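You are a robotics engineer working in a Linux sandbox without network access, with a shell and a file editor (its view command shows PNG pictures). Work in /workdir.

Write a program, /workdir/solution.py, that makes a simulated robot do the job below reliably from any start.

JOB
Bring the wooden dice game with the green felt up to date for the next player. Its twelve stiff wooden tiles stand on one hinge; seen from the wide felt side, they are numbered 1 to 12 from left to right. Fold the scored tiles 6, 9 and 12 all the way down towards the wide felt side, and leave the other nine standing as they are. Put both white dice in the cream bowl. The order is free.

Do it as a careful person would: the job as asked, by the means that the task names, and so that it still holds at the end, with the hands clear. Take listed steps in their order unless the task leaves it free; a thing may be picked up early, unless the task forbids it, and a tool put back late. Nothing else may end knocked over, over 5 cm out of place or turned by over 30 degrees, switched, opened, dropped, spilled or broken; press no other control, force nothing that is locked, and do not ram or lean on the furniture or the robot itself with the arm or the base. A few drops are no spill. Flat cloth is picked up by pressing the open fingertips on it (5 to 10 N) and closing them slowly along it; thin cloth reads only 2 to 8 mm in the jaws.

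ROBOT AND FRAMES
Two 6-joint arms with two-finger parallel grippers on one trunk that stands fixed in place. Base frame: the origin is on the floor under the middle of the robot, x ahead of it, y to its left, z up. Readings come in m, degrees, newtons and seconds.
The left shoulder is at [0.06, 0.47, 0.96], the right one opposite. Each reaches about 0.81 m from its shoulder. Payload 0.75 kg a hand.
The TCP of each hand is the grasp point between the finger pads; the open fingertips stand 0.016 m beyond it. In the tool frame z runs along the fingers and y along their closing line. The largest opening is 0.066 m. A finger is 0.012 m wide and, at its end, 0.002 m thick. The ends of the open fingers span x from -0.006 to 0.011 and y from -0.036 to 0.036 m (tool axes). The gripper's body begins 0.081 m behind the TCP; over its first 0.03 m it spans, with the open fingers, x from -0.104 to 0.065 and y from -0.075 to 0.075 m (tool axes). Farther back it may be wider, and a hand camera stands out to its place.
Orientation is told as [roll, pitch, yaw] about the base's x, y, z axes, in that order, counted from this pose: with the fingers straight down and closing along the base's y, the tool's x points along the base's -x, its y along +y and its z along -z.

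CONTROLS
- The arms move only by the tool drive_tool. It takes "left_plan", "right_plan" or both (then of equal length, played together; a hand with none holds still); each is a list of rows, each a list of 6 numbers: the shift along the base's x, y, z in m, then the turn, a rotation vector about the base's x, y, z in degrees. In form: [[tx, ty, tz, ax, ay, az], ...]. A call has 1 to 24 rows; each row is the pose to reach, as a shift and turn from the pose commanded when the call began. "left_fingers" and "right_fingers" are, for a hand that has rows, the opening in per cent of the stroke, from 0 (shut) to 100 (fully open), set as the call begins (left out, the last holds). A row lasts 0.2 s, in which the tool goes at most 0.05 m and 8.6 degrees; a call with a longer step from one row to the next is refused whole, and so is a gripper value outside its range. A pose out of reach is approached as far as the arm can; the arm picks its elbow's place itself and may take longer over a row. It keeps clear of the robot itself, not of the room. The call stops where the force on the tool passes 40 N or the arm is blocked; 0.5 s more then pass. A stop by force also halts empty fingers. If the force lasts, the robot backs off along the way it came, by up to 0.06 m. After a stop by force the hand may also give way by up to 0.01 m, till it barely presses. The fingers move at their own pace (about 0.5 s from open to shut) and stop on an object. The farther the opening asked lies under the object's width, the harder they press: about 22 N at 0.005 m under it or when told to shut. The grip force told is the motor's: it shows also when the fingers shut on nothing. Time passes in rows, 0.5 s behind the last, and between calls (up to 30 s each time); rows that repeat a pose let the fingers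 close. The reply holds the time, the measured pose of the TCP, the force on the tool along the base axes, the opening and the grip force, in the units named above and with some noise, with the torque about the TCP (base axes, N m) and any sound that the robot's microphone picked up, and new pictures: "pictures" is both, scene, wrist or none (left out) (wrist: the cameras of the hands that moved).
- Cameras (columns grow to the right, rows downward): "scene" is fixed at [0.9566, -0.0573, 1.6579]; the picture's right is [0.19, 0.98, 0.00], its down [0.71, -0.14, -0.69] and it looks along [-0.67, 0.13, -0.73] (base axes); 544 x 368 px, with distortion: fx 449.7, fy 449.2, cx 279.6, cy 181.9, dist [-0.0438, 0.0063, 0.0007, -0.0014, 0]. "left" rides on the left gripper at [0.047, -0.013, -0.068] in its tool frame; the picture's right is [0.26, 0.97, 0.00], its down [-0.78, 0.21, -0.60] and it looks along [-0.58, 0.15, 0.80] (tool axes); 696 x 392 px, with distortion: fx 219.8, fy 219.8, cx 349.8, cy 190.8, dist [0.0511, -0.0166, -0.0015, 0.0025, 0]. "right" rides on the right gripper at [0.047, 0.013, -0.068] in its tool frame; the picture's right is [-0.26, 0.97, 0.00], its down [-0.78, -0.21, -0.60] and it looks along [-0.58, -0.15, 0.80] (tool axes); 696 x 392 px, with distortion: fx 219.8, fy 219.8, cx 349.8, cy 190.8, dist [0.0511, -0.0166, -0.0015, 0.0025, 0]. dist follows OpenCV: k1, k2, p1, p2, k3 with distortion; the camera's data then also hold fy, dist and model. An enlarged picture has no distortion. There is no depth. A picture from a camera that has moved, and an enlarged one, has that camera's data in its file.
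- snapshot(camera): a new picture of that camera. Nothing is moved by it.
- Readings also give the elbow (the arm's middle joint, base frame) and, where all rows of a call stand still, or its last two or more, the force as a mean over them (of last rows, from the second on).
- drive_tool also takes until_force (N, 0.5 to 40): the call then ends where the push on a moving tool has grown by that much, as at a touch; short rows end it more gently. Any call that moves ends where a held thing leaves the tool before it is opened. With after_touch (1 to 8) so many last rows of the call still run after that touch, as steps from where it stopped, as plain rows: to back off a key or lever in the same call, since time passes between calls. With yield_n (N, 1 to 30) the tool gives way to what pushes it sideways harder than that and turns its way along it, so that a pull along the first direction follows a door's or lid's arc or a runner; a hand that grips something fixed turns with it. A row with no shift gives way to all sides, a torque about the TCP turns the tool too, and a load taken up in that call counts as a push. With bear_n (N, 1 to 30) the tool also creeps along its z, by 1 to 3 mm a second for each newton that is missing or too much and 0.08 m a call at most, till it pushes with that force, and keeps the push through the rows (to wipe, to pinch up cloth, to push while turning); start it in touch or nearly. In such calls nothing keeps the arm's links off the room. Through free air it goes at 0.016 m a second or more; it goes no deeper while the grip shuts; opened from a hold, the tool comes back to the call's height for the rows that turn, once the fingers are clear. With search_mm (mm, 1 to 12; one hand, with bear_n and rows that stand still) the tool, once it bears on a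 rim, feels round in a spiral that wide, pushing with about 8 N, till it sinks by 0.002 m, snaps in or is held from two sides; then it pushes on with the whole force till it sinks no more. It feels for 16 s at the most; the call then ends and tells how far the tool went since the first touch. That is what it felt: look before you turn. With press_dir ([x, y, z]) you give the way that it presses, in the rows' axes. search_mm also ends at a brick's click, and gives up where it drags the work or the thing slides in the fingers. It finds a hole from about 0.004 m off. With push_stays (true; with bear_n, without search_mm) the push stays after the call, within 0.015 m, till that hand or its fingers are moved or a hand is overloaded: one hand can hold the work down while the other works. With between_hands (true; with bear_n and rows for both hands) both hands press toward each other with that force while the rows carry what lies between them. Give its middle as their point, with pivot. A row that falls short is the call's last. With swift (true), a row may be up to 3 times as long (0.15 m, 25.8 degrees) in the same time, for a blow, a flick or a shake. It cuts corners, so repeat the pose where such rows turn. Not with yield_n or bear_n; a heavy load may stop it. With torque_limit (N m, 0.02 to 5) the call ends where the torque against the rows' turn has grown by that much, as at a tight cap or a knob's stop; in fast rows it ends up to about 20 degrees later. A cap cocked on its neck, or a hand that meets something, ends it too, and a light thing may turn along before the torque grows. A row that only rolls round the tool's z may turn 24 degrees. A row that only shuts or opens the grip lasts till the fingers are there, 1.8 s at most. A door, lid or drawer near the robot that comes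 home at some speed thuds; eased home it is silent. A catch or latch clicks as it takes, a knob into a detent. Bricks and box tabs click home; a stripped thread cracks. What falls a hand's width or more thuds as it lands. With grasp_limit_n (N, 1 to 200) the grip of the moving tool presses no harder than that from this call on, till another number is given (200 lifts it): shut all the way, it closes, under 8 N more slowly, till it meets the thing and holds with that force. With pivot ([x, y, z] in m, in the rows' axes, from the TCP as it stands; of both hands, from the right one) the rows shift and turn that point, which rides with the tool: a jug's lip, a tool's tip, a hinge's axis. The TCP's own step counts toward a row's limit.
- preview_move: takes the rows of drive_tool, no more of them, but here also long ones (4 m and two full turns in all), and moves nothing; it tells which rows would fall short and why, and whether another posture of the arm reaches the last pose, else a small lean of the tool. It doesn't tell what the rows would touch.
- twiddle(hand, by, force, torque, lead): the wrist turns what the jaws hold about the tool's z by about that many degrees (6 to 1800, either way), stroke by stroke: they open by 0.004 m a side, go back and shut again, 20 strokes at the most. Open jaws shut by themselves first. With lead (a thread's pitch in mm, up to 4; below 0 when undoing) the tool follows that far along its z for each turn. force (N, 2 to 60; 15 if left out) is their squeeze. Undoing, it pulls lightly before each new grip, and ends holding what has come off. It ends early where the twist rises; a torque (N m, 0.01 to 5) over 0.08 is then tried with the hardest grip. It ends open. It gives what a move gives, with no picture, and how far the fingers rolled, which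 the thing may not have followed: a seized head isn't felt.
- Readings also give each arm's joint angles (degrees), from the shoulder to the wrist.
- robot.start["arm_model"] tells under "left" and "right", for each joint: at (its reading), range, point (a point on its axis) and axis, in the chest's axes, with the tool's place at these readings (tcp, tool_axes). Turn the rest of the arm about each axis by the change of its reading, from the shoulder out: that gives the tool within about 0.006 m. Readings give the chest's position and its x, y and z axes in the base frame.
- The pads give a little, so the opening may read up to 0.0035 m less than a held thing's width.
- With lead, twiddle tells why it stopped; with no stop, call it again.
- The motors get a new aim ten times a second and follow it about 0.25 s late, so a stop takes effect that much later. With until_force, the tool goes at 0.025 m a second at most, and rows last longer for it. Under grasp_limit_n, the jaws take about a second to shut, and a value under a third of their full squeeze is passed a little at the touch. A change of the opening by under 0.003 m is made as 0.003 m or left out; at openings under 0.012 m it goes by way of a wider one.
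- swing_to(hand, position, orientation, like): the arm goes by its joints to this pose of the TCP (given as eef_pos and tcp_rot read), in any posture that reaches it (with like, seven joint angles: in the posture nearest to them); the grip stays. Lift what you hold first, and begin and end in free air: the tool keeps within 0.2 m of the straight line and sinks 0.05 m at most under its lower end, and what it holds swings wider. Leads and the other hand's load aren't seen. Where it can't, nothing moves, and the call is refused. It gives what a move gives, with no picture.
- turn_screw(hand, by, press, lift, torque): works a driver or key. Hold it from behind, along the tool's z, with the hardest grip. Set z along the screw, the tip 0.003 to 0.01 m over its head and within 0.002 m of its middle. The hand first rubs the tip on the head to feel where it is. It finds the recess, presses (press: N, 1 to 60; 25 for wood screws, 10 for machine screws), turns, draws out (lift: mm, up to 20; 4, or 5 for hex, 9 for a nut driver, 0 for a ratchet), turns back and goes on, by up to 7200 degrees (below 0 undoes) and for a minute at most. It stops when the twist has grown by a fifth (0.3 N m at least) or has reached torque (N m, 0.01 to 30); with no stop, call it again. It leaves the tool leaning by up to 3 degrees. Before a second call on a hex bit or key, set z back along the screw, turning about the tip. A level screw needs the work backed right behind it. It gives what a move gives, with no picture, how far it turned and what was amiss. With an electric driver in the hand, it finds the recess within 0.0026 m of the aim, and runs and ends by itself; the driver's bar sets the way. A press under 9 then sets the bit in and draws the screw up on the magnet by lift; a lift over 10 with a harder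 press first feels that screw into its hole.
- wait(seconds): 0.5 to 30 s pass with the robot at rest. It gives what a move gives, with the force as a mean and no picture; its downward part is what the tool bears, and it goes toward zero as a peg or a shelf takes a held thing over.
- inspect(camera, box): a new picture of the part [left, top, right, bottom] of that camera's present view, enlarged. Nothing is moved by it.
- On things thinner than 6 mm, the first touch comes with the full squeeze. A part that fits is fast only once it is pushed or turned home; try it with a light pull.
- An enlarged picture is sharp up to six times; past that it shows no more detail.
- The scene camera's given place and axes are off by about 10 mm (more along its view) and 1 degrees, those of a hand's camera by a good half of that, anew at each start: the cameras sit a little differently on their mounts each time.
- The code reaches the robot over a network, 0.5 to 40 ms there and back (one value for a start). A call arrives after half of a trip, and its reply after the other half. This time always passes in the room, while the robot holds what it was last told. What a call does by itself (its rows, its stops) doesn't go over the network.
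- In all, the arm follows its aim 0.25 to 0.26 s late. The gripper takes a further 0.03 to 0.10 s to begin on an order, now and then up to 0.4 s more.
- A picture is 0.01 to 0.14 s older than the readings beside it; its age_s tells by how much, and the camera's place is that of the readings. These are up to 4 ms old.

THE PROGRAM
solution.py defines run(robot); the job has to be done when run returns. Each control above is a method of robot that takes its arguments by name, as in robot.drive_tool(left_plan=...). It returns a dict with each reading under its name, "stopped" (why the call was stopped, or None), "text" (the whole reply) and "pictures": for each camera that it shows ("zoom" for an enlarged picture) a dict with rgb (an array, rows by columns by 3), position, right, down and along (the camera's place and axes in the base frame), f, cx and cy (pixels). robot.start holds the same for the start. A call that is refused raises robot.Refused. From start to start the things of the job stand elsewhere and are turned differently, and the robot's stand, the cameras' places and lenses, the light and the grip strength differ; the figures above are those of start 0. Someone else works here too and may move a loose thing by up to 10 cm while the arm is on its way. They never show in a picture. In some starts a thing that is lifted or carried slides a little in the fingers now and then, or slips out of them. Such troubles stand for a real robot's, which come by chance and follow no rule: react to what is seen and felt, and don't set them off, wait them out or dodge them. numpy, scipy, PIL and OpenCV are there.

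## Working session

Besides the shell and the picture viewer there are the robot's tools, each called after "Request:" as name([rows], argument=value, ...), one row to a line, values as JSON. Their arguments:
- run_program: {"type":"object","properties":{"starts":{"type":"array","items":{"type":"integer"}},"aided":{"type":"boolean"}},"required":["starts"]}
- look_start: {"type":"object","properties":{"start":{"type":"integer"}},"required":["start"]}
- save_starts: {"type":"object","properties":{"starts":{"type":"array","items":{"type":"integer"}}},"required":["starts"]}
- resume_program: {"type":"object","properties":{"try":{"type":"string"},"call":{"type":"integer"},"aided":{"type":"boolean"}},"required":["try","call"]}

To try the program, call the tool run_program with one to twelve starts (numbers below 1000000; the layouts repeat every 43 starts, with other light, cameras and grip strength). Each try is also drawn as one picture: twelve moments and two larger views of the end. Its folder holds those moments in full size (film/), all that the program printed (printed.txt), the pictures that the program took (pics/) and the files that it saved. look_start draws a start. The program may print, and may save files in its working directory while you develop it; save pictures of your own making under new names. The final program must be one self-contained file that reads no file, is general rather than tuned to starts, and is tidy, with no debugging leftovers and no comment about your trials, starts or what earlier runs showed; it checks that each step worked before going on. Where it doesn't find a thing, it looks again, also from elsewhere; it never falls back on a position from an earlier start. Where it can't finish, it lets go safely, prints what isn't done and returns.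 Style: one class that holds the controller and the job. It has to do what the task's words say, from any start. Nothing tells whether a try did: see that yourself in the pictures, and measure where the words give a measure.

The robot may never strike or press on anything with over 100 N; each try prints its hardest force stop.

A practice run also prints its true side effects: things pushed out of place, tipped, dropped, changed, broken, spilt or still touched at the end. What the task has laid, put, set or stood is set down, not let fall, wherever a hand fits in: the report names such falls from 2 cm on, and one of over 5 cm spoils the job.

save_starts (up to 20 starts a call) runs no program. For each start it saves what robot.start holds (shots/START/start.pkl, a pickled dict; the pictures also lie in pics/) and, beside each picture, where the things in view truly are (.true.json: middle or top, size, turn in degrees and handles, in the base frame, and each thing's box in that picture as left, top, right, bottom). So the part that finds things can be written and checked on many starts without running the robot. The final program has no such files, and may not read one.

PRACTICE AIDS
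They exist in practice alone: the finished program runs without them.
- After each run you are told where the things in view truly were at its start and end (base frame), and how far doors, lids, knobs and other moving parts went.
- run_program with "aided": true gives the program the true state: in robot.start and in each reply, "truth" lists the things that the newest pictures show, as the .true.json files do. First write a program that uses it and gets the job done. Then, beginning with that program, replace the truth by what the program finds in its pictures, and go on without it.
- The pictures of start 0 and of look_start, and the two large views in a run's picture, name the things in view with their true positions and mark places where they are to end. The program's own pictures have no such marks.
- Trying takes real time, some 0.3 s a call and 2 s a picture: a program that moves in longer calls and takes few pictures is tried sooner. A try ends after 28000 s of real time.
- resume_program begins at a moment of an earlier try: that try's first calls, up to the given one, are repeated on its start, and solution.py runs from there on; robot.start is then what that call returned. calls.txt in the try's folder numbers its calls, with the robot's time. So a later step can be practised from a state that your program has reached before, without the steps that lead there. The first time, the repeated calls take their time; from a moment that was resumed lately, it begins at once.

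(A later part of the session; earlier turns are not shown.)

```bash
cd /workdir; sed -n 1,640p core.py
```

```text
"""Fold tiles 6, 9 and 12 of the dice game and put both dice in the bowl.

Things are found by fitting their known shapes to the edges in the pictures.
Each hand camera is first calibrated on its own fingers, so that a thing is
measured from the fingertip itself, and the fingertip is then steered there on
the arm's readings. Lengths are in metres, angles in radians unless named.
"""
from types import SimpleNamespace

import cv2
import numpy as np
from scipy.ndimage import map_coordinates, maximum_filter
from scipy.spatial import ConvexHull
from scipy.spatial.transform import Rotation

SCORED = (12, 9, 6)
DICE = 2
HANDS = ("left", "right")
SIDE = {"left": 1, "right": -1}
UP = np.array([0.0, 0.0, 1.0])
CUBE = 2.0 * np.array(list(np.ndindex(2, 2, 2))) - 1

# The hand, in the tool frame.
STRAIGHT_DOWN = np.diag([-1.0, 1.0, -1.0])
TIP = np.array([0.002, 0.0, 0.016])
STROKE = 0.066
# How far a joint's command must reverse before the joint follows it fully, and
# how fast that play is taken up; the shoulder's grows with the arm's reach.
JOINT_PLAY = np.radians([0.3, 1.25, 0.0, 1.0, 0.2, 0.55, 0.2])
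PLAY_PER_METRE = np.radians([0.0, 2.1, 0.0, 0.0, 0.0, 0.0, 0.0])
PLAY_RATE = np.array([1.0, 6.5, 0.0, 2.3, 1.0, 1.2, 1.0])
CAMERA_PLACE = {hand: np.array([0.0475, -0.0125 * s, -0.0675]) for hand, s in SIDE.items()}
CAMERA_AXES = {
    hand: Rotation.from_matrix([[0.2561 * s, -0.7759, -0.5765],
                                [0.9666, 0.2056 * s, 0.1527 * s],
                                [-0.0007, -0.5964, 0.8027]]).as_matrix()
    for hand, s in SIDE.items()}

# The game. Its origin lies under its middle, x runs from the hinge across the
# wide felt and y from tile 1 to tile 12.
GAME_HALF = np.array([0.11, 0.17])
FELT_HALF = np.array([0.0955, 0.156])
FELT_HEIGHT = 0.0075
WALL_OFFSET, WALL_HEIGHT, WALL_ROUND = 0.0081, 0.030, 0.005
HINGE = np.array([-0.070, 0.0, 0.028])
TILE_PITCH = 0.026
TILE_LOW = np.array([-0.0046, -0.0115, -0.0047])
TILE_HIGH = np.array([0.0046, 0.0115, 0.0434])
TILE_LEAN_DEG, TOPPLE_DEG, FOLDED_DEG, TILE_PLAY_DEG = 20.0, 64.0, 120.0, 10.0
# The fingertip's ways round the hinge (x, z). The fingers widen toward the hand,
# so they only dip their very tip between the neighbours; a tile that is pushed
# well over usually drops the rest of the way, else it is pressed down.
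FOLD_PATH = ((-0.046, 0.037), (-0.037, 0.035), (-0.027, 0.0335), (-0.009, 0.0335), (0.010, 0.0335),
             (0.022, 0.029), (0.030, 0.022))
PRESS_PATH = ((0.030, 0.050), (0.034, 0.022), (0.039, 0.008), (0.040, -0.002))
RAISE_PATH = ((0.050, 0.032), (0.036, 0.029), (0.018, 0.032), (0.0, 0.034))
OVER_TILE = ((-0.010, 0.095), (-0.010, 0.062))
GAME_SPREAD = (0.02, 0.02, 0.008, 0.05, 0.04, 0.04, 1e-6)

DIE_HALF, DIE_ROUND = 0.008, 0.0025
BOWL_RADIUS, BOWL_HEIGHT = 0.069, 0.061
# The bowl's inner wall (radius, height).
BOWL_WALL = np.array([[0.0, 0.007], [0.026, 0.007], [0.040, 0.016], [0.051, 0.027],
                      [0.058, 0.039], [0.063, 0.051], [0.068, 0.061]])

COUNTER_GUESS = 0.92
TRAVEL_HEIGHT = 0.115
PICK_OPENING, RELEASE_OPENING = 0.044, 0.024
GRASP_DEPTH = 0.0045
# How far over the bowl's floor a die may be let go; the larger ones are for a bowl that is barely in reach.
RELEASE_HEIGHTS = (0.005, 0.008, 0.012, 0.016, 0.022, 0.03, 0.04)
# The part of the counter that is searched, as a grid.
CELL = 0.002
GRID = np.stack(np.meshgrid(np.arange(0.20, 0.86, CELL), np.arange(-0.80, 0.70, CELL),
                            indexing="ij"), -1)


# ---------------------------------------------------------------- geometry

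def turn(vector):
    return Rotation.from_rotvec(vector).as_matrix()


def turn_of(matrix):
    return Rotation.from_matrix(matrix).as_rotvec()


def unit(vectors):
    return vectors / (np.linalg.norm(vectors, axis=-1, keepdims=True) + 1e-12)


def flat(angle):
    return np.stack([np.cos(angle), np.sin(angle), np.zeros_like(angle)], -1)


def bearing(vector):
    return np.arctan2(vector[1], vector[0])


def apart(a, b):
    """The horizontal distance between two points."""
    return np.linalg.norm((a - b)[..., :2], axis=-1)


def leaning(heading, tilt_deg, toward):
    """The tool with its camera facing `heading` and its tip swung out `toward` a bearing."""
    return turn(np.radians(tilt_deg) * flat(toward - np.pi / 2)) @ turn(heading * UP) @ STRAIGHT_DOWN


def kinematics(model, angles):
    """The TCP, the tool's axes and their Jacobian at given joint angles."""
    rot, shift, axes, points = np.eye(3), np.zeros(3), [], []
    for axis, point, angle in zip(unit(np.array(model["axis"])), model["point"], angles - np.radians(model["at"])):
        axes.append(rot @ axis)
        points.append(rot @ point + shift)
        rot = rot @ turn(angle * axis)
        shift = points[-1] - rot @ point
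    tcp = rot @ model["tcp"] + shift
    return tcp, rot @ np.transpose(model["tool_axes"]), np.hstack([np.cross(axes, tcp - points), axes]).T


def joint_angles(model, tcp, rot, angles):
    """The joint angles, near the given ones, that bring the tool to a pose."""
    for _ in range(5):
        place, axes, jacobian = kinematics(model, angles)
        miss = np.r_[tcp - place, turn_of(rot @ axes.T)]
        angles = angles + np.linalg.solve(jacobian.T @ jacobian + 1e-4 * np.eye(len(angles)), jacobian.T @ miss)
    return angles


def stretch(angles):
    """A measure that is 1 with the elbow at right angles and grows as the arm straightens."""
    return 1 / np.sin(np.clip(angles[3], 0.25, np.pi / 2))


def box_distance(points, low, high):
    beyond = np.maximum(low - points, points - high)
    return np.linalg.norm(np.maximum(beyond, 0), axis=-1) + np.minimum(beyond.max(-1), 0)


def tile_frame(number, angle_deg):
    """The hinge point and the axes of a tile, in the game's frame."""
    return (HINGE + [0, (number - 6.5) * TILE_PITCH, 0],
            turn([0, np.radians(angle_deg - TILE_LEAN_DEG), 0]))


def finger_hulls(opening):
    """The corners of the convex parts of both fingers: a wedge and a bulge each."""
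    wedge = [[x, y, 0.017] for x in (-0.002, 0.0105) for y in (-0.001, 0.002)]
    wedge += [[x, y, -0.035] for x in (-0.020, 0.021) for y in (-0.001, 0.023)]
    bulge = [[x, y, z] for x in (-0.020, 0.021) for y, z in
             ((0, -0.028), (0.021, -0.028), (0.029, -0.036), (0.031, -0.045), (0.031, -0.06), (0, -0.06))]
    return [(np.array(part) + [0, opening / 2, 0]) * [1, side, 1]
            for side in (-1, 1) for part in (wedge, bulge)]


def wedge_distance(points):
    """How far points, measured from TIP in the tool's axes, are from the shut fingers."""
    x, y, z = np.moveaxis(points, -1, 0)
    faces = ((np.abs(y) - 0.0015, 0.475), (-x - 0.003, 0.38), (x - 0.0075, 0.32))
    return np.max([z] + [(beyond + slope * z) / np.hypot(1, slope) for beyond, slope in faces], axis=0)


def hand_points(hand, opening):
    """Points on the fingers above their tips, on their roots, the camera and the body, measured from TIP."""
    points = []
    for wedge, bulge in np.array(finger_hulls(opening), dtype=object).reshape(2, 2):
        points += [wedge[:4] + share * (wedge[4:] - wedge[:4]) for share in np.linspace(0.25, 1, 6)]
        points += [bulge, bulge[[3, 9]] - 0.03 * UP]
    points.append([[0.027, side * (opening / 2 + 0.031), z] for side in (-1, 1) for z in (-0.053, -0.06, -0.068)])
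    block = np.array([[x, y, z] for x in (-1, 0, 1) for y in (-1, 0, 1) for z in (-1, 0, 1)])
    points.append(CAMERA_PLACE[hand] + [0.005, 0, -0.007] + block * 0.012)
    points.append([[x, y, -0.081] for x in (-0.035, 0, 0.035) for y in np.linspace(-0.075, 0.075, 7)])
    points.append([[x, y, -0.081] for x in (-0.104, -0.07) for y in (-0.025, 0, 0.025)])
    return np.vstack(points) - TIP


# ---------------------------------------------------------------- pictures

def project(view, points):
    local = (points - view.pos) @ view.rot
    x, y = np.moveaxis(local[..., :2] / np.maximum(local[..., 2:], 1e-4), -1, 0)
    k1, k2, p1, p2, k3 = view.dist
    r = np.minimum(x * x + y * y, 3.6)
    gain = 1 + r * (k1 + r * (k2 + r * k3))
    return view.centre + view.focal * np.stack([x * gain + 2 * p1 * x * y + p2 * (r + 2 * x * x),
                                                y * gain + 2 * p2 * x * y + p1 * (r + 2 * y * y)], -1)


def rays(view, pixels):
    lens = np.array([[view.focal[0], 0, view.centre[0]], [0, view.focal[1], view.centre[1]], [0, 0, 1]])
    plane = cv2.undistortPoints(np.array(pixels, float).reshape(-1, 1, 2), lens, view.dist)[:, 0]
    return np.c_[plane, np.ones(len(plane))] @ view.rot.T


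def on_plane(view, pixels, height):
    directions = rays(view, pixels)
    return view.pos + directions * (height - view.pos[2]) / np.minimum(directions[:, 2:], -1e-6)


def in_sight(view, points):
    """Which points lie in the picture and not behind the fingers."""
    pixels = project(view, points)
    inside = ((pixels > 3) & (pixels < np.array(view.hidden.shape[::-1]) - 4)).all(-1)
    index = np.where(inside[..., None], pixels, 0).astype(int)
    return inside & ((points - view.pos) @ view.rot[:, 2] > 0.015) & ~view.hidden[index[..., 1], index[..., 0]]


def pixels_per_metre(view, point):
    return view.focal[0] / max((point - view.pos) @ view.rot[:, 2], 0.02)


def sample(image, pixels):
    return map_coordinates(image, [pixels[..., 1], pixels[..., 0]], order=1, mode="nearest")


def rise_across(image, pixels, reach):
    """How much an image rises across points, along vectors; for a stack of images, how much it changes at all."""
    if image.ndim == 3:
        return np.linalg.norm([rise_across(layer, pixels, reach) for layer in image], axis=0)
    return sample(image, pixels + reach) - sample(image, pixels - reach)


def edge_normals(view, points, tangents, toward=None):
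    """Unit normals of edges in the picture, on the side that `toward` points to."""
    pixels = project(view, points)
    normals = unit((project(view, points + 1e-4 * tangents) - pixels)[:, ::-1] * [1, -1])
    if toward is not None:
        normals *= np.sign(((project(view, points + 1e-4 * toward) - pixels) * normals).sum(1))[:, None]
    return normals


def find_steps(image, pixels, normals, radius):
    """Where the image rises most along each normal, and by how much."""
    along = np.arange(-radius - 0.5, radius + 0.51, 0.5)
    spots = pixels[:, None] + along[:, None] * normals[:, None]
    rise = (rise_across(image, spots, normals[:, None]) + rise_across(image, spots, 0.5 * normals[:, None])) / 2
    best = 1 + np.argmax((rise * (1 - 0.5 * (along / (radius + 0.5)) ** 2))[:, 1:-1], 1)
    before, peak, after = (rise[np.arange(len(best)), best + k] for k in (-1, 0, 1))
    between = (before - after) / np.minimum(before - 2 * peak + after, -1e-9)
    return along[best] + 0.25 * np.clip(between, -1, 1), peak


def best_shift(view, edges, shifts, gap):
    """The shift that puts a group of edges on the most contrast, and that contrast."""
    points, normals, image, least = edges
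    contrast = rise_across(image, project(view, points + shifts[:, None]), gap * normals)
    score = np.clip(contrast, -3 * least, 3 * least).sum(1)
    return shifts[np.argmax(score)], score.max()


def fit_edges(view, origin, rot, outline, radii, spread, pivot=None):
    """Fit a shape's place to the picture's edges.

    `outline(view, origin, rot)` gives groups of (points, normals, image, least
    rise). The unknowns, with their prior `spread`, are the shape's shift (3),
    its turn about the vertical (1) and the camera's turn about `pivot` (3).
    """
    pivot = view.pivot if pivot is None else pivot
    weight = 1 / np.array(spread, float) ** 2

    def placed(x):
        return pivot + turn(x[4:]) @ (origin + x[:3] - pivot), turn(x[4:]) @ turn(x[3] * UP) @ rot

    x = np.zeros(7)
    good = np.zeros(0, bool)
    for radius in radii:
        at, axes = placed(x)
        groups = []
        for points, normals, image, least in outline(view, at, axes):
            pixels = project(view, points)
            offset, rise = find_steps(image, pixels, normals, radius)
            groups.append(((points - at) @ axes, normals, pixels + offset[:, None] * normals, rise > least))
        local, normals, targets, clear = (np.concatenate(part) for part in zip(*groups))

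        def misses(x):
            at, axes = placed(x)
            return ((project(view, at + local @ axes.T) - targets) * normals).sum(1)

        scale = max(0.7, radius / 4)
        for _ in range(3):
            miss = misses(x)
            slope = np.stack([(misses(x + 1e-6 * e) - miss) / 1e-6 for e in np.eye(7)], 1)
            trust = clear / (scale ** 2 + miss ** 2) / 4
            x = x - np.linalg.solve(slope.T @ (trust[:, None] * slope) + np.diag(weight),
                                    slope.T @ (trust * miss) + weight * x)
        good = clear & (np.abs(misses(x)) < radius / 2)
    return SimpleNamespace(origin=origin + x[:3], rot=turn(x[3] * UP) @ rot, skew=x[4:], seen=placed(x),
                           count=int(good.sum()), share=good.sum() / max(len(good), 1))


def from_above(view, image, height):
    """An image resampled on the search grid at a height; NaN where it isn't seen."""
    points = np.dstack([GRID, np.full(GRID.shape[:2], height)])
    return np.where(in_sight(view, points), sample(image, project(view, points)), np.nan).astype(np.float32)


def pale_spots(view, height, inner, outer, least):
    """Places that are paler at radius `inner` than at `outer` nearly all round, best first."""
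    plan = from_above(view, view.blue, height)
    seen = np.isfinite(plan)
    plan = np.where(seen, cv2.blur(np.nan_to_num(plan), (3, 3))
                    / np.maximum(cv2.blur(seen.astype(np.float32), (3, 3)), 0.1), np.nan)
    pad = int(outer / CELL) + 1
    padded = np.pad(plan, pad, constant_values=np.nan)

    def shifted(offset):
        i, j = np.round(offset[:2] / CELL).astype(int) + pad
        return padded[i:i + plan.shape[0], j:j + plan.shape[1]]

    contrast = np.sort([shifted(inner * way) - shifted(outer * way)
                        for way in flat(np.arange(20) * np.pi / 10)], axis=0)
    ways = np.isfinite(contrast).sum(0)
    score = np.where(ways >= 8, np.take_along_axis(contrast, ways[None] // 6, 0)[0] * ways / 20, 0)
    score = cv2.GaussianBlur(score.astype(np.float32), (0, 0), 0.8)
    score[apart(GRID, view.pos[:2]) >= view.reach] = 0
    peaks = np.argwhere((score == maximum_filter(score, 11)) & (score > least))
    return [np.r_[GRID[i, j], height] for i, j in sorted(peaks, key=lambda p: -score[p[0], p[1]])]


# ---------------------------------------------------------------- outlines

def finger_outline(opening):
    """The three straight silhouette edges of each open fingertip."""
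    lines = (([0.0094, 0.0002, 0.0161], [0.205, 0.422, -1], [1, 0.3, 1], np.linspace(0.002, 0.028, 14)),
             ([0.0094, 0.0002, 0.0161], [-1, 0, 0], [0, -1, 0.3], np.linspace(0.0015, 0.009, 6)),
             ([-0.0009, 0.0002, 0.0161], [-0.33, 0.085, -1], [-0.3, -1, 0], np.linspace(0.002, 0.034, 14)))
< truncated lines 328-357 >
....blue, 0.04)]


def hits_box(eye, directions, low, high):
    first, second = (low - eye) / (directions + 1e-12), (high - eye) / (directions + 1e-12)
    return np.maximum(np.minimum(first, second).max(-1), 0) < np.maximum(first, second).min(-1)


def hits_tile(eye, directions, number, angle_deg):
    hinge, axes = tile_frame(number, angle_deg)
    return hits_box((eye - hinge) @ axes, directions @ axes, TILE_LOW, TILE_HIGH)


def meets_felt(eye, directions, angles):
    """Which rays, in the game's frame, reach the felt past the walls and the given tiles."""
    spot = eye + directions * (FELT_HEIGHT - eye[2]) / np.minimum(directions[:, 2:], -1e-6)
    felt = (np.abs(spot[:, :2]) < FELT_HALF).all(1)
    for k in (0, 1):
        across, down = unit(directions[:, [k, 2]]).T
        for side in (-1, 1):
            wall = side * (FELT_HALF[k] + WALL_OFFSET)
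            felt &= side * ((eye[k] - wall) * down + (WALL_HEIGHT - eye[2]) * across) > WALL_ROUND
    for number, angle in angles.items():
        felt[felt] = ~hits_tile(eye, directions[felt], number, angle)
    return felt


def game_outline(angles, with_gaps):
    """The borders of the felt as it is seen, and the gaps between the tiles' tops."""
    def outline(view, origin, rot):
        eye = (view.pos - origin) @ rot
        borders, gaps = [], []
        for k, side in ((0, -1), (0, 1), (1, -1), (1, 1)):
            across, along = np.eye(3)[k], np.eye(3)[1 - k]
            crest = side * (FELT_HALF[k] + WALL_OFFSET) * across + WALL_HEIGHT * UP
            sight = unit((crest - eye) * (across + UP))
            crest = crest + side * WALL_ROUND * (sight[2] * across - sight[k] * UP)
            for start in (side * FELT_HALF[k] * across + FELT_HEIGHT * UP, crest):
                borders += [(start + step * along, along)
                            for step in np.linspace(-1, 1, 70 - 24 * k) * (FELT_HALF[1 - k] - 0.006)]
        for number, angle in angles.items():
            hinge, axes = tile_frame(number, angle)
            front, side_way, up = axes.T
            half, width, length = TILE_HIGH
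            for edge in (half * front + length * up, -half * front + length * up, half * front + TILE_LOW[2] * up):
                borders += [(hinge + edge + step * side_way, side_way) for step in np.linspace(-0.008, 0.008, 4)]
            for side in (-1, 1):
                flank = hinge + side * width * side_way
                if angle > 45:
                    borders += [(flank + face * half * front + step * up, up)
                                for face in (-1, 1) for step in np.linspace(0.012, 0.039, 4)]
                else:
                    gaps += [(flank + (length - 0.0003) * up + step * front, front, -side * side_way)
                             for step in (-0.002, 0, 0.002)]

        points, tangents = np.moveaxis(np.array(borders) @ rot.T, 1, 0)
        seen = in_sight(view, points + origin)
        points, tangents = points[seen] + origin, tangents[seen]
        if not len(points):
            return [(points, np.zeros((0, 2)), view.green, 0.1)]
        pixels, normals = project(view, points), edge_normals(view, points, tangents)
        a, b, c, d = (meets_felt(eye, rays(view, pixels + step * normals) @ rot, angles)
                      for step in (-2, -0.3, 0.3, 2))
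        border = (a == b) & (c == d) & (a != d)
        groups = [(points[border], (normals * np.where(d, 1, -1)[:, None])[border], view.green, 0.1)]
        if with_gaps and gaps:
            points, tangents, inward = np.moveaxis(np.array(gaps) @ rot.T, 1, 0)
            points = points + origin
            normals = edge_normals(view, points, tangents, inward)
            width = ((project(view, points + TILE_PITCH * inward) - project(view, points)) * normals).sum(1)
            seen = in_sight(view, points) & (width > 12)
            groups.append((points[seen], normals[seen], view.light, 0.08))
        return groups
    return outline


def tile_angles(view, origin, rot, angles):
    """The angle of each near tile that the picture leaves no doubt about, from the felt that it covers."""
    rows, columns = np.nonzero(~view.hidden)
    eye, directions = (view.pos - origin) @ rot, view.sights[rows, columns] @ rot
    over_felt = meets_felt(eye, directions, {})
    directions = directions[over_felt]
    rows, columns = rows[over_felt], columns[over_felt]
    wood = view.green < 0.1
    wood &= view.rgb[..., 0] > 0.3 * np.median(view.rgb[rows, columns, 0][wood[rows, columns]])
    covered = 2 * cv2.blur(wood.astype(np.float32), (3, 3))[rows, columns] - 1
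    choices = np.arange(0, FOLDED_DEG + 1, 2.5)
    found = {}
    for number in 2 * sorted(angles):
        hinge = tile_frame(number, 0)[0]
        if abs(eye[1] - hinge[1]) > 4.5 * TILE_PITCH:
            continue
        near = hits_box(eye - hinge, directions, np.array([-0.021, -0.012, -0.014]), np.array([0.045, 0.012, 0.045]))
        others = {n: a for n, a in {**angles, **found}.items() if n != number}
        near[near] = meets_felt(eye, directions[near], others)
        hit = np.array([hits_tile(eye, directions[near], number, angle) for angle in choices])
        score = hit @ covered[near]
        best = np.argmax(score)
        rivals = np.abs(choices - choices[best]) >= 20
        found.pop(number, None)
        if (score[best] - score[rivals] >= 20 + 0.3 * (hit[rivals] != hit[best]).sum(1)).all():
            found[number] = choices[best]
    return found


def dark_spots(view, region):
    """The middles of the small dark marks within a mask."""
    size = 2 * int(view.rgb.shape[0] / 30) + 1
    bright = view.rgb.max(2)
    ground = cv2.morphologyEx(bright, cv2.MORPH_CLOSE, np.ones((size, size), np.uint8))
    _, _, stats, middles = cv2.connectedComponentsWithStats(((bright < 0.6 * ground) & region).astype(np.uint8))
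    return middles[1:][stats[1:, cv2.CC_STAT_AREA] >= 3]


def covered_by(view, points):
    """The pixels that the convex body round some points covers."""
    faces = ConvexHull(np.vstack([points - view.pos, np.zeros(3)]), qhull_options="QJ").equations
    return (view.sights @ faces[faces[:, 3] > -1e-7, :3].T < 0).all(-1)


# ---------------------------------------------------------------- the job

class DiceGameJob:
    def __init__(self, robot):
        self.robot = robot
        self.state = robot.start
        self.arm = {}
        for hand in HANDS:
            model = robot.start["arm_model"][hand]
            shoulder, elbow, wrist = (np.array(model["point"][k]) for k in (1, 3, 5))
            self.arm[hand] = SimpleNamespace(
                model=model, lead=np.zeros(len(JOINT_PLAY)), shoulder=shoulder + robot.start["chest position"],
                span=np.linalg.norm(elbow - shoulder) + np.linalg.norm(wrist - elbow),
                hand_length=np.linalg.norm(np.array(model["tcp"]) - wrist) + TIP[2],
                wrist_limit=np.radians(model["range"][5][1]),
                camera_place=CAMERA_PLACE[hand], camera_axes=CAMERA_AXES[hand],
                bias=np.eye(3), holding=False)
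        self.counter = COUNTER_GUESS
        self.game = None
        self.game_heading = None
        self.angles = {number: 0.0 for number in range(1, 13)}
        self.unchecked = set(self.angles)
        self.doubtful = set()
        self.bowl = None
        self.bowl_known = False
        self.dice = []
        self.pick_places = []
        self.missed_picks = []
        self.last_held = None
        self.placed = 0

    # ------------------------------------------------------------ moving

    def pose(self, hand):
        """The fingertip's place and the tool's axes, the latter with the measured bias."""
        read = Rotation.from_euler("xyz", self.state[hand + "_tcp_rot"], degrees=True).as_matrix() @ STRAIGHT_DOWN
        return self.state[hand + "_eef_pos"] + read @ TIP, self.arm[hand].bias @ read

    def opening(self, hand):
        return self.state[hand + "_opening"]

    def drive(self, hand, rows, **options):
        self.state = self.robot.drive_tool(**{hand + "_plan": [list(map(float, row)) for row in rows]}, **options)
        if self.arm[hand].holding:
            self.last_held = self.pose(hand)[0]
            if self.opening(hand) < DIE_HALF:
                self.arm[hand].holding = False
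                raise RuntimeError("the die slipped out of the fingers")

    def grip(self, hand, opening):
        if abs(self.opening(hand) - opening) > 0.002:
            self.drive(hand, np.zeros((4, 6)), **{hand + "_fingers": 100 * opening / STROKE})

    def steer(self, hand, shift, spin, count):
        """Go a straight way in so many rows, with the command leading each joint by its play.

        The hand strays from its readings within a call that flexes a nearly
        straight elbow much, so such a call is cut short. Tells whether it was whole.
        """
        arm = self.arm[hand]
        start = angles = np.radians(self.state[hand + "_joint angles"])
        tcp, rot, _ = kinematics(arm.model, angles)
        commanded, commanded_rot, _ = kinematics(arm.model, angles + arm.lead)
        play = (JOINT_PLAY + PLAY_PER_METRE * apart(self.pose(hand)[0] + shift, arm.shoulder)) / 2
        rows = []
        while len(rows) < min(count, 24) and abs(stretch(angles) - stretch(start)) < 0.3:
            share = (len(rows) + 1) / count
            step = joint_angles(arm.model, tcp + share * shift, turn(share * spin) @ rot, angles) - angles
            angles = angles + step
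            arm.lead = np.clip(arm.lead + np.clip(PLAY_RATE * step, -play, play), -play, play)
            place, axes, _ = kinematics(arm.model, angles + arm.lead)
            rows.append(np.r_[place - commanded, np.degrees(turn_of(axes @ commanded_rot.T))])
        self.drive(hand, rows)
        return len(rows) == count

    def move(self, hand, tip, rot, within=0.006, tries=5, step=0.02):
        """Bring the fingertip to a place, adding what the soft joints fall short by; gives the miss."""
        arm, stops = self.arm[hand], 0
        for _ in range(tries + 8):
            now, now_rot = self.pose(hand)
            spin = turn_of(arm.bias.T @ rot @ now_rot.T @ arm.bias)
            if not tries or np.linalg.norm(tip - now) < within and np.linalg.norm(spin) < 0.045:
                break
            shift = tip - now - (rot - now_rot) @ TIP
            pace = min(step, 0.03 / stretch(np.radians(self.state[hand + "_joint angles"])) ** 1.5)
            count = int(max(np.linalg.norm(shift) / pace, np.linalg.norm(spin) / 0.08, 1)) + 1
            tries -= self.steer(hand, shift, spin, count)
            stops += bool(self.state["stopped"])
            if stops > 1:
                raise RuntimeError("the %s arm was stopped: %s" % (hand, self.state["stopped"]))
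        return np.linalg.norm(tip - self.pose(hand)[0])

    def above(self, tip, rot, height=TRAVEL_HEIGHT):
        """The point back along the fingers that lies at a height over the counter."""
        return tip + rot[:, 2] * (self.counter + height - tip[2]) / rot[2, 2]

    def rise(self, hand):
        """Lift a hand to the travel height, as steeply as its reach allows."""
        tip, rot = self.pose(hand)
        if tip[2] < self.counter + TRAVEL_HEIGHT - 0.02:
            backs = np.arange(0, 0.07, 0.005)
            goals = np.r_[tip[:2], self.counter + TRAVEL_HEIGHT] - backs[:, None] * flat(self.azimuth(hand, tip))
            goal = goals[np.argmin(self.strain(hand, goals, rot) + (backs / 0.04) ** 2)]
            if self.move(hand, goal, rot, within=0.01) > 0.025:
                raise RuntimeError("the %s hand does not come up" % hand)

    def travel(self, hand, tip, rot):
        """Go to a pose above the things, with the other hand out of the way."""
        other = HANDS[1 - HANDS.index(hand)]
        if apart(self.pose(other)[0], tip) < 0.4 and apart(self.pose(other)[0], self.rest(other)) > 0.05:
            self.park(other)
        self.rise(hand)
        self.move(hand, tip, rot)

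    def rest(self, hand):
        return self.arm[hand].shoulder * [1, 1, 0] + [0.24, 0, self.robot.start[hand + "_eef_pos"][2] - TIP[2]]

    def park(self, hand):
        self.rise(hand)
        self.move(hand, self.rest(hand), STRAIGHT_DOWN, within=0.015)

    # ------------------------------------------------------------ planning

    def azimuth(self, hand, point):
        return bearing(point - self.arm[hand].shoulder)

    def nearer_hand(self, point):
        return min(HANDS, key=lambda hand: apart(point, self.arm[hand].shoulder)
                   + 0.2 * apart(point, self.pose(hand)[0]))

    def strain(self, hand, tips, rot):
        """A cost that grows as the arm nears its full stretch or the wrist its stop."""
        arm = self.arm[hand]
        fingers = rot[..., 2] @ arm.bias
        wrist = tips - arm.hand_length * fingers - arm.shoulder
        span = np.maximum(np.linalg.norm(wrist, axis=-1),
                          np.linalg.norm(tips - arm.hand_length * rot[..., 2] - arm.shoulder, axis=-1))
        pitch = np.arcsin(wrist[..., 2] / span) - np.arccos(np.minimum(span / arm.span, 1))
        forearm = unit(wrist * [1, 1, 0]) * np.cos(pitch)[..., None] + np.sin(pitch)[..., None] * UP
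        bend = np.arccos(np.clip((forearm * fingers).sum(-1), -1, 1))
        return (np.maximum(span - (arm.span - 0.04), 0) / 0.02) ** 2 \
            + (np.maximum(span - (arm.span - 0.014), 0) / 0.002) ** 2 \
            + np.degrees(np.maximum(bend - (arm.wrist_limit - 0.08), 0)) ** 2

    def clearance(self, points, tile=None):
        """How far points are from the counter, the game (but for one tile) and the bowl."""
        gap = points[..., 2] - self.counter
        if self.game is not None:
            local = (points - self.game.origin) @ self.game.rot
            section = np.stack([box_distance(local[..., :2], -GAME_HALF, GAME_HALF), local[..., 2]], -1)
            gap = np.minimum(gap, box_distance(section, np.array([-1.0, 0]), np.array([0, FELT_HEIGHT])))
            gap = np.minimum(gap, box_distance(section, np.array([-0.012, 0]), np.array([0, WALL_HEIGHT + WALL_ROUND])))
            if gap.min() < 0.06:
                for number, angle in self.angles.items():
                    if number != tile:
                        hinge, axes = tile_frame(number, angle)
                        gap = np.minimum(gap, box_distance((local - hinge) @ axes, TILE_LOW, TILE_HIGH))
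        if self.bowl is not None:
            section = np.stack([apart(points, self.bowl), points[..., 2] - self.bowl[2]], -1)
            wall = np.min([np.linalg.norm(section - a - (b - a) * np.clip(
                (section - a) @ (b - a) / ((b - a) @ (b - a)), 0, 1)[..., None], axis=-1)
                for a, b in zip(BOWL_WALL[:-1], BOWL_WALL[1:])], axis=0)
            under = section[..., 1] < np.interp(section[..., 0], *BOWL_WALL.T, right=-1)
            gap = np.minimum(gap, np.where(under, wall - 0.008, wall))
```

```bash
cd /workdir; sed -n 326,360p core.py; echo ......; sed -n 640,960p core.py
```

```text
             ([0.0094, 0.0002, 0.0161], [-1, 0, 0], [0, -1, 0.3], np.linspace(0.0015, 0.009, 6)),
             ([-0.0009, 0.0002, 0.0161], [-0.33, 0.085, -1], [-0.3, -1, 0], np.linspace(0.002, 0.034, 14)))
    table = np.array([np.array([np.add(start, np.multiply(way, step)) + [0, opening / 2, 0], way, out])
                      * [1, side, 1] for side in (-1, 1) for start, way, out, steps in lines for step in steps])

    def outline(view, origin, rot):
        points, tangents, outward = np.moveaxis(table @ rot.T, 1, 0)
        points = points + origin
        return [(points, edge_normals(view, points, tangents, outward), view.light, 0.15)]
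    return outline


def die_outline(view, origin, rot):
    ball = unit(np.array([p for p in np.ndindex(4, 4, 4) if any(p)], float))
    cloud = np.vstack([(DIE_HALF - DIE_ROUND + DIE_ROUND * ball) * corner for corner in CUBE]) @ rot.T + origin
    hull = cv2.convexHull(project(view, cloud).astype(np.float32), returnPoints=False)[:, 0]
    ring = cloud[np.r_[hull, hull[0]]]
    length = np.r_[0, np.cumsum(np.linalg.norm(np.diff(project(view, ring), axis=0), axis=1))]
    steps = np.linspace(0, length[-1], 72, endpoint=False)
    points = np.stack([np.interp(steps, length, axis) for axis in ring.T], 1)
    normals = edge_normals(view, points, np.roll(points, 1, 0) - np.roll(points, -1, 0), origin - points)
    seen = in_sight(view, points)
    return [(points[seen], normals[seen], view.tones, 0.04)]


def rim_outline(view, origin, rot):
    """The bowl's rim, but for where it stands before glare."""
    spokes = flat(np.linspace(0, 2 * np.pi, 120, endpoint=False)) @ rot.T
    points = origin + BOWL_HEIGHT * rot[:, 2] + BOWL_RADIUS * spokes
    normals = edge_normals(view, points, np.cross(rot[:, 2], spokes), -spokes)
    seen = in_sight(view, points) & (sample(view.blue, project(view, points) - 3 * normals) < 0.7)
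    return [(points[seen], normals[seen], view.blue, 0.04)]


def hits_box(eye, directions, low, high):
......
            gap = np.minimum(gap, np.where(under, wall - 0.008, wall))
        return gap

    def cheapest(self, hand, options, opening, tile=None, avoid=()):
        """Of options (cost, tool axes, fingertip path), the best in reach and clear of things."""
        body = hand_points(hand, opening)
        best = SimpleNamespace(cost=np.inf)
        costs, rots, paths = (np.array(part) for part in zip(*options))
        costs = costs + self.strain(hand, paths, rots[:, None]).max(1)
        order = np.argsort(costs)
        for cost, rot, path in zip(costs[order], rots[order], paths[order]):
            if cost >= best.cost:
                break
            points = path[:, None] + body @ rot.T
            gap = self.clearance(points, tile).min()
            for point in avoid:
                gap = min(gap, np.linalg.norm(points - point, axis=-1).min() - 0.012)
            cost += (max(0.009 - gap, 0) / 0.003) ** 2 + (max(0.004 - gap, 0) / 0.0012) ** 2
            if cost < best.cost:
                best = SimpleNamespace(cost=cost, rot=rot, path=path, hand=hand)
        return best

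    def approach(self, tip, rot):
        """The straight way in along the fingers, from the travel height to a point."""
        return np.array([self.above(tip, rot), tip - 0.04 * rot[:, 2], tip - 0.02 * rot[:, 2], tip])

    def look_from(self, hand, tip, heading=None):
        """Hold the fingertip near a point, as upright as the arm allows."""
        toward = self.azimuth(hand, tip)
        heading = toward if heading is None else heading
        options = [(self.strain(hand, spot, rot) + (tilt / 12) ** 2 + (back / 0.02) ** 2, spot, rot)
                   for tilt in range(0, 45, 4) for rot in [leaning(heading, tilt, toward)]
                   for back in np.arange(0, 0.4, 0.02) for spot in [tip - back * flat(toward)]]
        self.travel(hand, *min(options, key=lambda option: option[0])[1:])

    # ------------------------------------------------------------ seeing

    def make_view(self, camera, picture):
        """A picture with its camera's best known place, and the images that edges are sought in."""
        red, green, blue = np.moveaxis(cv2.GaussianBlur(picture["rgb"].astype(np.float32), (0, 0), 0.7), -1, 0)
        axes = np.array([picture["right"], picture["down"], picture["along"]]).T
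        view = SimpleNamespace(
            camera=camera, rgb=picture["rgb"], pos=np.array(picture["position"], float),
            rot=Rotation.from_matrix(axes).as_matrix(), centre=np.array([picture["cx"], picture["cy"]]),
            focal=np.array([picture["f"], picture.get("fy", picture["f"])]),
            dist=np.array(picture.get("dist", np.zeros(5)), float), hidden=np.zeros(red.shape, bool),
            green=(green - red) / (green + red + 20), light=np.log(red + green + 60),
            white=(blue + 10) / (np.maximum(red, green) + 10), blue=blue / 255)
        view.tones = np.array([view.white, 0.6 * view.light])
        view.pivot, view.reach, hulls = view.pos, np.inf, []
        if camera in HANDS:
            arm = self.arm[camera]
            read = view.rot @ CAMERA_AXES[camera].T
            view.pivot = view.pos + read @ (TIP - CAMERA_PLACE[camera])
            view.bias, view.tool, view.reach = arm.bias, arm.bias @ read, 0.35
            view.tcp = view.pivot - view.tool @ TIP
            view.pos, view.rot = view.tcp + view.tool @ arm.camera_place, view.tool @ arm.camera_axes
            held = [TIP - GRASP_DEPTH * UP + 1.4 * DIE_HALF * CUBE] if arm.holding else []
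            hulls = [view.tcp + hull @ view.tool.T for hull in finger_hulls(self.opening(camera)) + held]
        view.sights = rays(view, np.indices(red.shape)[::-1].reshape(2, -1).T).reshape(*red.shape, 3)
        for hull in hulls:
            view.hidden |= covered_by(view, hull)
        return view

    def look(self, camera):
        """A new picture. A hand first holds its pose for a row, which brings it closest to its readings."""
        if camera in HANDS:
            self.drive(camera, np.zeros((1, 6)))
        return self.make_view(camera, self.robot.snapshot(camera=camera)["pictures"][camera])

    def zoom(self, view, point, radius):
        """An enlarged picture of what lies within a radius of a point."""
        size = np.array(view.rgb.shape[1::-1])
        half = size / 2 * np.clip(2 * radius * pixels_per_metre(view, point) / size[1], 1 / 6, 0.98)
        middle = np.clip(project(view, point), half, size - half)
        box = [int(value) for value in np.r_[middle - half, middle + half]]
        return self.make_view(view.camera, self.robot.inspect(camera=view.camera, box=box)["pictures"]["zoom"])

    def calibrate(self, hand):
        """Find how the camera sits on its mount, from the open fingers in its picture."""
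        arm = self.arm[hand]
        self.grip(hand, STROKE)
        for aside in (0.2, 0.05, 0.3, None):
            view = self.look(hand)
            outline = finger_outline(self.opening(hand))
            points, normals, image, least = outline(view, view.tcp, view.tool)[0]
            span = np.arange(-0.0195, 0.02, 0.0013)
            shifts = np.stack(np.meshgrid(span, span, 1.7 * span), -1).reshape(-1, 3) @ view.rot.T
            shift = best_shift(view, (points[::2], normals[::2], image, least), shifts, 2.5)[0]
            fit = fit_edges(view, view.tcp + shift, view.tool, outline, (8, 6, 4, 3, 2, 2),
                            [0.02] * 3 + [1e-6] + [0.01] * 3, pivot=view.pos)
            if fit.share > 0.74:
                tcp, tool = fit.seen
                arm.camera_place, arm.camera_axes = (view.pos - tcp) @ tool, tool.T @ view.rot
                return
            if aside:
                self.look_from(hand, np.array([0.4, SIDE[hand] * aside, self.counter + 0.16]))
        raise RuntimeError("the %s camera does not show its fingers clearly" % hand)

    def straighten(self, view, fit):
        """Things stand upright, so the lean that a fit shows is the hand's own."""
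        if view.camera in HANDS:
            arm = self.arm[view.camera]
            arm.bias = turn(-fit.skew * [1, 1, 0]) @ view.bias

    def viewpoints(self, near=None):
        """Pictures from one place after another, those closest to a point first."""
        yield self.look("scene")
        spots = [np.array([x, y, self.counter + 0.21]) for x in (0.30, 0.42) for y in (-0.08, 0.12, -0.28, 0.32, -0.48)]
        if near is not None:
            spots.sort(key=lambda spot: apart(spot, near))
        for spot in spots:
            hand = self.nearer_hand(spot)
            self.look_from(hand, spot, self.azimuth(hand, spot) / 3)
            self.grip(hand, STROKE)
            yield self.look(hand)

    def felt_middle(self, view):
        """The middle of the largest green patch on the counter, if it can be the felt."""
        height = self.counter + FELT_HEIGHT
        plan = from_above(view, np.minimum(view.green, 0.6 - view.white + view.green), height) > 0.12
        count, _, stats, middles = cv2.connectedComponentsWithStats(plan.astype(np.uint8))
        if count < 2 or stats[1:, cv2.CC_STAT_AREA].max() * CELL ** 2 < 0.012:
            return None
        column, row = middles[1 + np.argmax(stats[1:, cv2.CC_STAT_AREA])].astype(int)
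        return np.r_[GRID[row, column], self.counter]

    def match_game(self, view, middle):
        """The game's rough place, each way round: the turn and shift at which its felt matches the green best."""
        plan = np.nan_to_num(np.sign(from_above(view, view.green, self.counter + FELT_HEIGHT) - 0.1))[::2, ::2]
        half = 56
        plan = np.pad(plan, half)
        span = np.arange(-half, half + 1) * 2 * CELL
        spots = np.stack(np.meshgrid(span, span, [FELT_HEIGHT], indexing="ij"), -1).reshape(-1, 3)
        matches = []
        for yaw in np.radians(np.arange(0, 360, 5)):
            rot = turn(yaw * UP)
            local, eye = spots @ rot, (view.pos - middle) @ rot
            inside = (np.abs(local[:, :2]) < GAME_HALF + 0.015).all(1)
            pattern = np.zeros(len(spots), np.float32)
            pattern[inside] = 2.0 * meets_felt(eye, local[inside] - eye, self.angles) - 1
            score = cv2.matchTemplate(plan, pattern.reshape(len(span), -1), cv2.TM_CCORR)
            row, column = np.unravel_index(np.argmax(score), score.shape)
            matches.append((score.max(), np.r_[GRID[2 * row, 2 * column], self.counter], rot))
        matches = [match[1:] for match in sorted(matches, key=lambda match: -match[0])]
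        return matches[0], next(match for match in matches if match[1][:, 0] @ matches[0][1][:, 0] < -0.9)

    def fit_game(self, view, guesses, radii):
        """Measure the game in a hand's picture; gives its place as that camera sees it, or None.

        The game stands level and at the heading that the fixed camera saw, so
        what turn is left between that and the picture is the hand's own.
        """
        fits = []
        for origin, rot in guesses:
            for offset in ((0, 0), (0, -0.012), (0, 0.012), (-0.014, 0), (0.014, 0)):
                rough = fit_edges(view, origin + rot[:, :2] @ offset, rot, game_outline(self.angles, False),
                                  radii, GAME_SPREAD)
                fits.append(fit_edges(view, *rough.seen, game_outline(self.angles, True), (6, 4, 3, 2, 2), GAME_SPREAD))
                if fits[-1].share > 0.85:
                    break
        fit = max(fits, key=lambda fit: fit.share * fit.count)
        if fit.share < (0.8 if len(guesses) > 1 else 0.65) or fit.count < 80:
            return None
        at, axes = fit.seen
        level = turn(np.cross(axes[:, 2], UP))
        if self.game_heading is not None:
            twist = np.arctan(np.tan(self.game_heading - bearing(level @ axes[:, 0])))
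            level = turn(twist * UP * (abs(twist) < 0.16)) @ level
        self.game = SimpleNamespace(origin=view.pivot + level @ (at - view.pivot), rot=level @ axes)
        self.arm[view.camera].bias = level @ view.bias
        return fit.seen

    def find_game(self):
        self.game_heading = None
        for view in self.viewpoints(self.game and self.game.origin):
            middle = self.felt_middle(view)
            if middle is None:
                continue
            if view.camera not in HANDS:
                fit = fit_edges(view, *self.match_game(view, middle)[0], game_outline(self.angles, False),
                                (8, 6, 4, 3, 2, 2), GAME_SPREAD)
                if fit.share > 0.6 and fit.count >= 60:
                    self.game_heading = bearing(fit.rot[:, 0])
            hand = self.nearer_hand(middle)
            self.grip(hand, STROKE)
            for back, height in ((0.10, 0.2), (0.14, 0.24)):
                self.look_from(hand, middle + [-back, 0, height], 0.0)
                view = self.look(hand)
                closer = self.felt_middle(view)
                if closer is not None:
                    middle = closer
                    if self.fit_game(view, self.match_game(view, middle), (24, 16, 10, 6)) is not None:
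                        self.counter = self.game.origin[2]
                        return
        raise RuntimeError("the game is not found")

    def bowl_guesses(self, view, near):
        """Places where the bowl may stand: as last seen, then at pale round spots."""
        if near is not None:
            yield near
        spots = pale_spots(view, self.counter + BOWL_HEIGHT, BOWL_RADIUS - 0.015, BOWL_RADIUS + 0.015, 0.02)
        if near is not None:
            spots = [near] + [spot for spot in spots if apart(spot, near) < 0.15]
        span = np.arange(-0.03, 0.031, 0.003)
        shifts = np.stack(np.meshgrid(span, span, span[6:-6:2]), -1).reshape(-1, 3)
        for spot in spots[:6]:
            spot = spot * [1, 1, 0] + self.counter * UP
            gap = max(1.5, 0.002 * pixels_per_metre(view, spot + BOWL_HEIGHT * UP))
            yield spot + best_shift(view, rim_outline(view, spot, np.eye(3))[0], shifts, gap)[0]

    def fit_bowl(self, view, near=None):
        """Find the bowl by its rim; tells whether the picture shows it."""
        for guess in self.bowl_guesses(view, near):
            scale = pixels_per_metre(view, guess + BOWL_HEIGHT * UP) / 1000
            fit = fit_edges(view, guess, np.eye(3), rim_outline,
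                            [max(3, int(scale * mm)) for mm in (7, 5, 3, 2, 1.5)],
                            [0.02, 0.02, 0.005, 1e-6, 0.025, 0.025, 1e-6])
            share, count = (0.8, 48) if near is None else (0.7 if apart(fit.origin, near) < 0.012 else 0.8, 30)
            if fit.share > share and fit.count >= count and abs(fit.origin[2] - self.counter) < 0.025:
                self.bowl = fit.origin
                self.straighten(view, fit)
                return True
        return False

    def find_bowl(self):
        """Find the bowl and measure it from close by."""
        for view in self.viewpoints(self.bowl if self.bowl is not None else self.game and self.game.origin):
            if self.fit_bowl(view) and any(self.bowl_views(self.nearer_hand(self.bowl))):
                self.bowl_known = True
                return
        raise RuntimeError("the bowl is not found")

    def bowl_views(self, hand):
        """Pictures from over the bowl, from different sides, in which its rim is found."""
        toward = self.azimuth(hand, self.bowl)
        for heading in toward + np.array([0, 0.6, -0.6]):
            self.look_from(hand, self.bowl + 0.13 * UP - 0.035 * flat(heading), heading)
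            self.grip(hand, STROKE)
            view = self.look(hand)
            if self.fit_bowl(view, self.bowl):
                yield view

    def fit_die(self, view, guess):
        """Enlarge a spot and fit a die there; gives the fit, or None if it is no die."""
        if not in_sight(view, guess):
            return None
        view = self.zoom(view, guess, 0.028)
        scale = pixels_per_metre(view, guess) / 1000
        span = np.arange(-0.014, 0.0141, 0.001)
        shifts = np.stack(np.meshgrid(span, span, [0]), -1).reshape(-1, 3)
        starts = []
        for yaw in np.radians(np.arange(0, 90, 11.25)):
            shift, score = best_shift(view, die_outline(view, guess, turn(yaw * UP))[0], shifts, 1.2 * scale)
            starts.append((score, guess + shift, turn(yaw * UP)))
        depth, lean = (0.006, 0.03) if view.camera in HANDS else (0.001, 1e-6)
        fit = fit_edges(view, *max(starts, key=lambda start: start[0])[1:], die_outline,
                        [max(3, int(scale * mm)) for mm in (3, 2, 1.5, 1, 0.7, 0.5)],
                        [0.02, 0.02, depth, 0.3, lean, lean, 1e-6])
        at, axes = fit.seen
        pips = dark_spots(view, covered_by(view, at + (DIE_HALF - DIE_ROUND / 2) * CUBE @ axes.T) & ~view.hidden)
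        if fit.share < 0.58 or fit.count < 32 or not len(pips) or abs(fit.origin[2] - self.counter - DIE_HALF) > 0.02:
            return None
        return fit

    def loose_dice(self, view, near=None):
        """A die that a picture shows outside the bowl, near a point if one is given, and its neighbour."""
        spots = pale_spots(view, self.counter + 1.4 * DIE_HALF, 0.002, 0.024, 0.08)
        spots = [spot - 0.4 * DIE_HALF * UP for spot in spots if not self.in_bowl(spot)][:8]
        if near is not None:
            spots = [spot for spot in spots if apart(spot, near) < 0.15][:5]
            spots = sorted(spots, key=lambda spot: apart(spot, near) > 0.05) + [near]
        found = []
        for spot in spots[:6]:
            if len(found) + self.placed < DICE and all(0.014 < apart(spot, die.origin) < 0.07 for die in found):
                fit = self.fit_die(view, spot)
                if fit and not self.in_bowl(fit.origin) and all(apart(fit.origin, die.origin) > 0.012 for die in found):
                    found.append(fit)
        return found

    def in_bowl(self, point):
        return self.bowl is not None and apart(point, self.bowl) < 0.035

    def find_dice(self, near):
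        """Look until a die is seen outside the bowl; tells whether one is."""
        for hand in HANDS:
            self.park(hand)
        for view in self.viewpoints(near):
            self.dice = self.loose_dice(view)
            if self.dice and (view.camera in HANDS or len(self.missed_picks) < 2):
                return True
        return False

    def pips_in_bowl(self, view):
        """The places of the pips that show in the bowl."""
        view = self.zoom(view, self.bowl + 0.02 * UP, 0.05)
        floor = self.bowl + 0.025 * UP + 0.045 * flat(np.linspace(0, 2 * np.pi, 24))
        rim = self.bowl + BOWL_HEIGHT * UP + (BOWL_RADIUS - 0.005) * flat(np.linspace(0, 2 * np.pi, 24))
        fingers = cv2.dilate(view.hidden.astype(np.uint8), np.ones((15, 15), np.uint8)) > 0
        pips = dark_spots(view, covered_by(view, floor) & covered_by(view, rim) & ~fingers)
        height = self.bowl[2] + BOWL_WALL[0, 1] + 1.5 * DIE_HALF
        return on_plane(view, pips, height) if len(pips) else np.zeros((0, 3))

    def count_in_bowl(self, hand, expected):
        """How many dice show in the bowl: the pips of two spread wider than one die."""
        count = 0
        for view in self.bowl_views(hand):
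            pips = self.pips_in_bowl(view)
            if len(pips):
                count = max(count, 1 + int(apart(pips[:, None], pips).max() > 3.3 * DIE_HALF))
            if count >= expected:
                return expected
        return count

    # ------------------------------------------------------------ tiles

    def at_tile(self, number, path, aside=0.0):
        """Points (x, z) from a tile's hinge, in the base frame."""
        local = tile_frame(number, 0)[0] + np.insert(np.array(path, float), 1, aside, axis=-1)
        return self.game.origin + local @ self.game.rot.T
```

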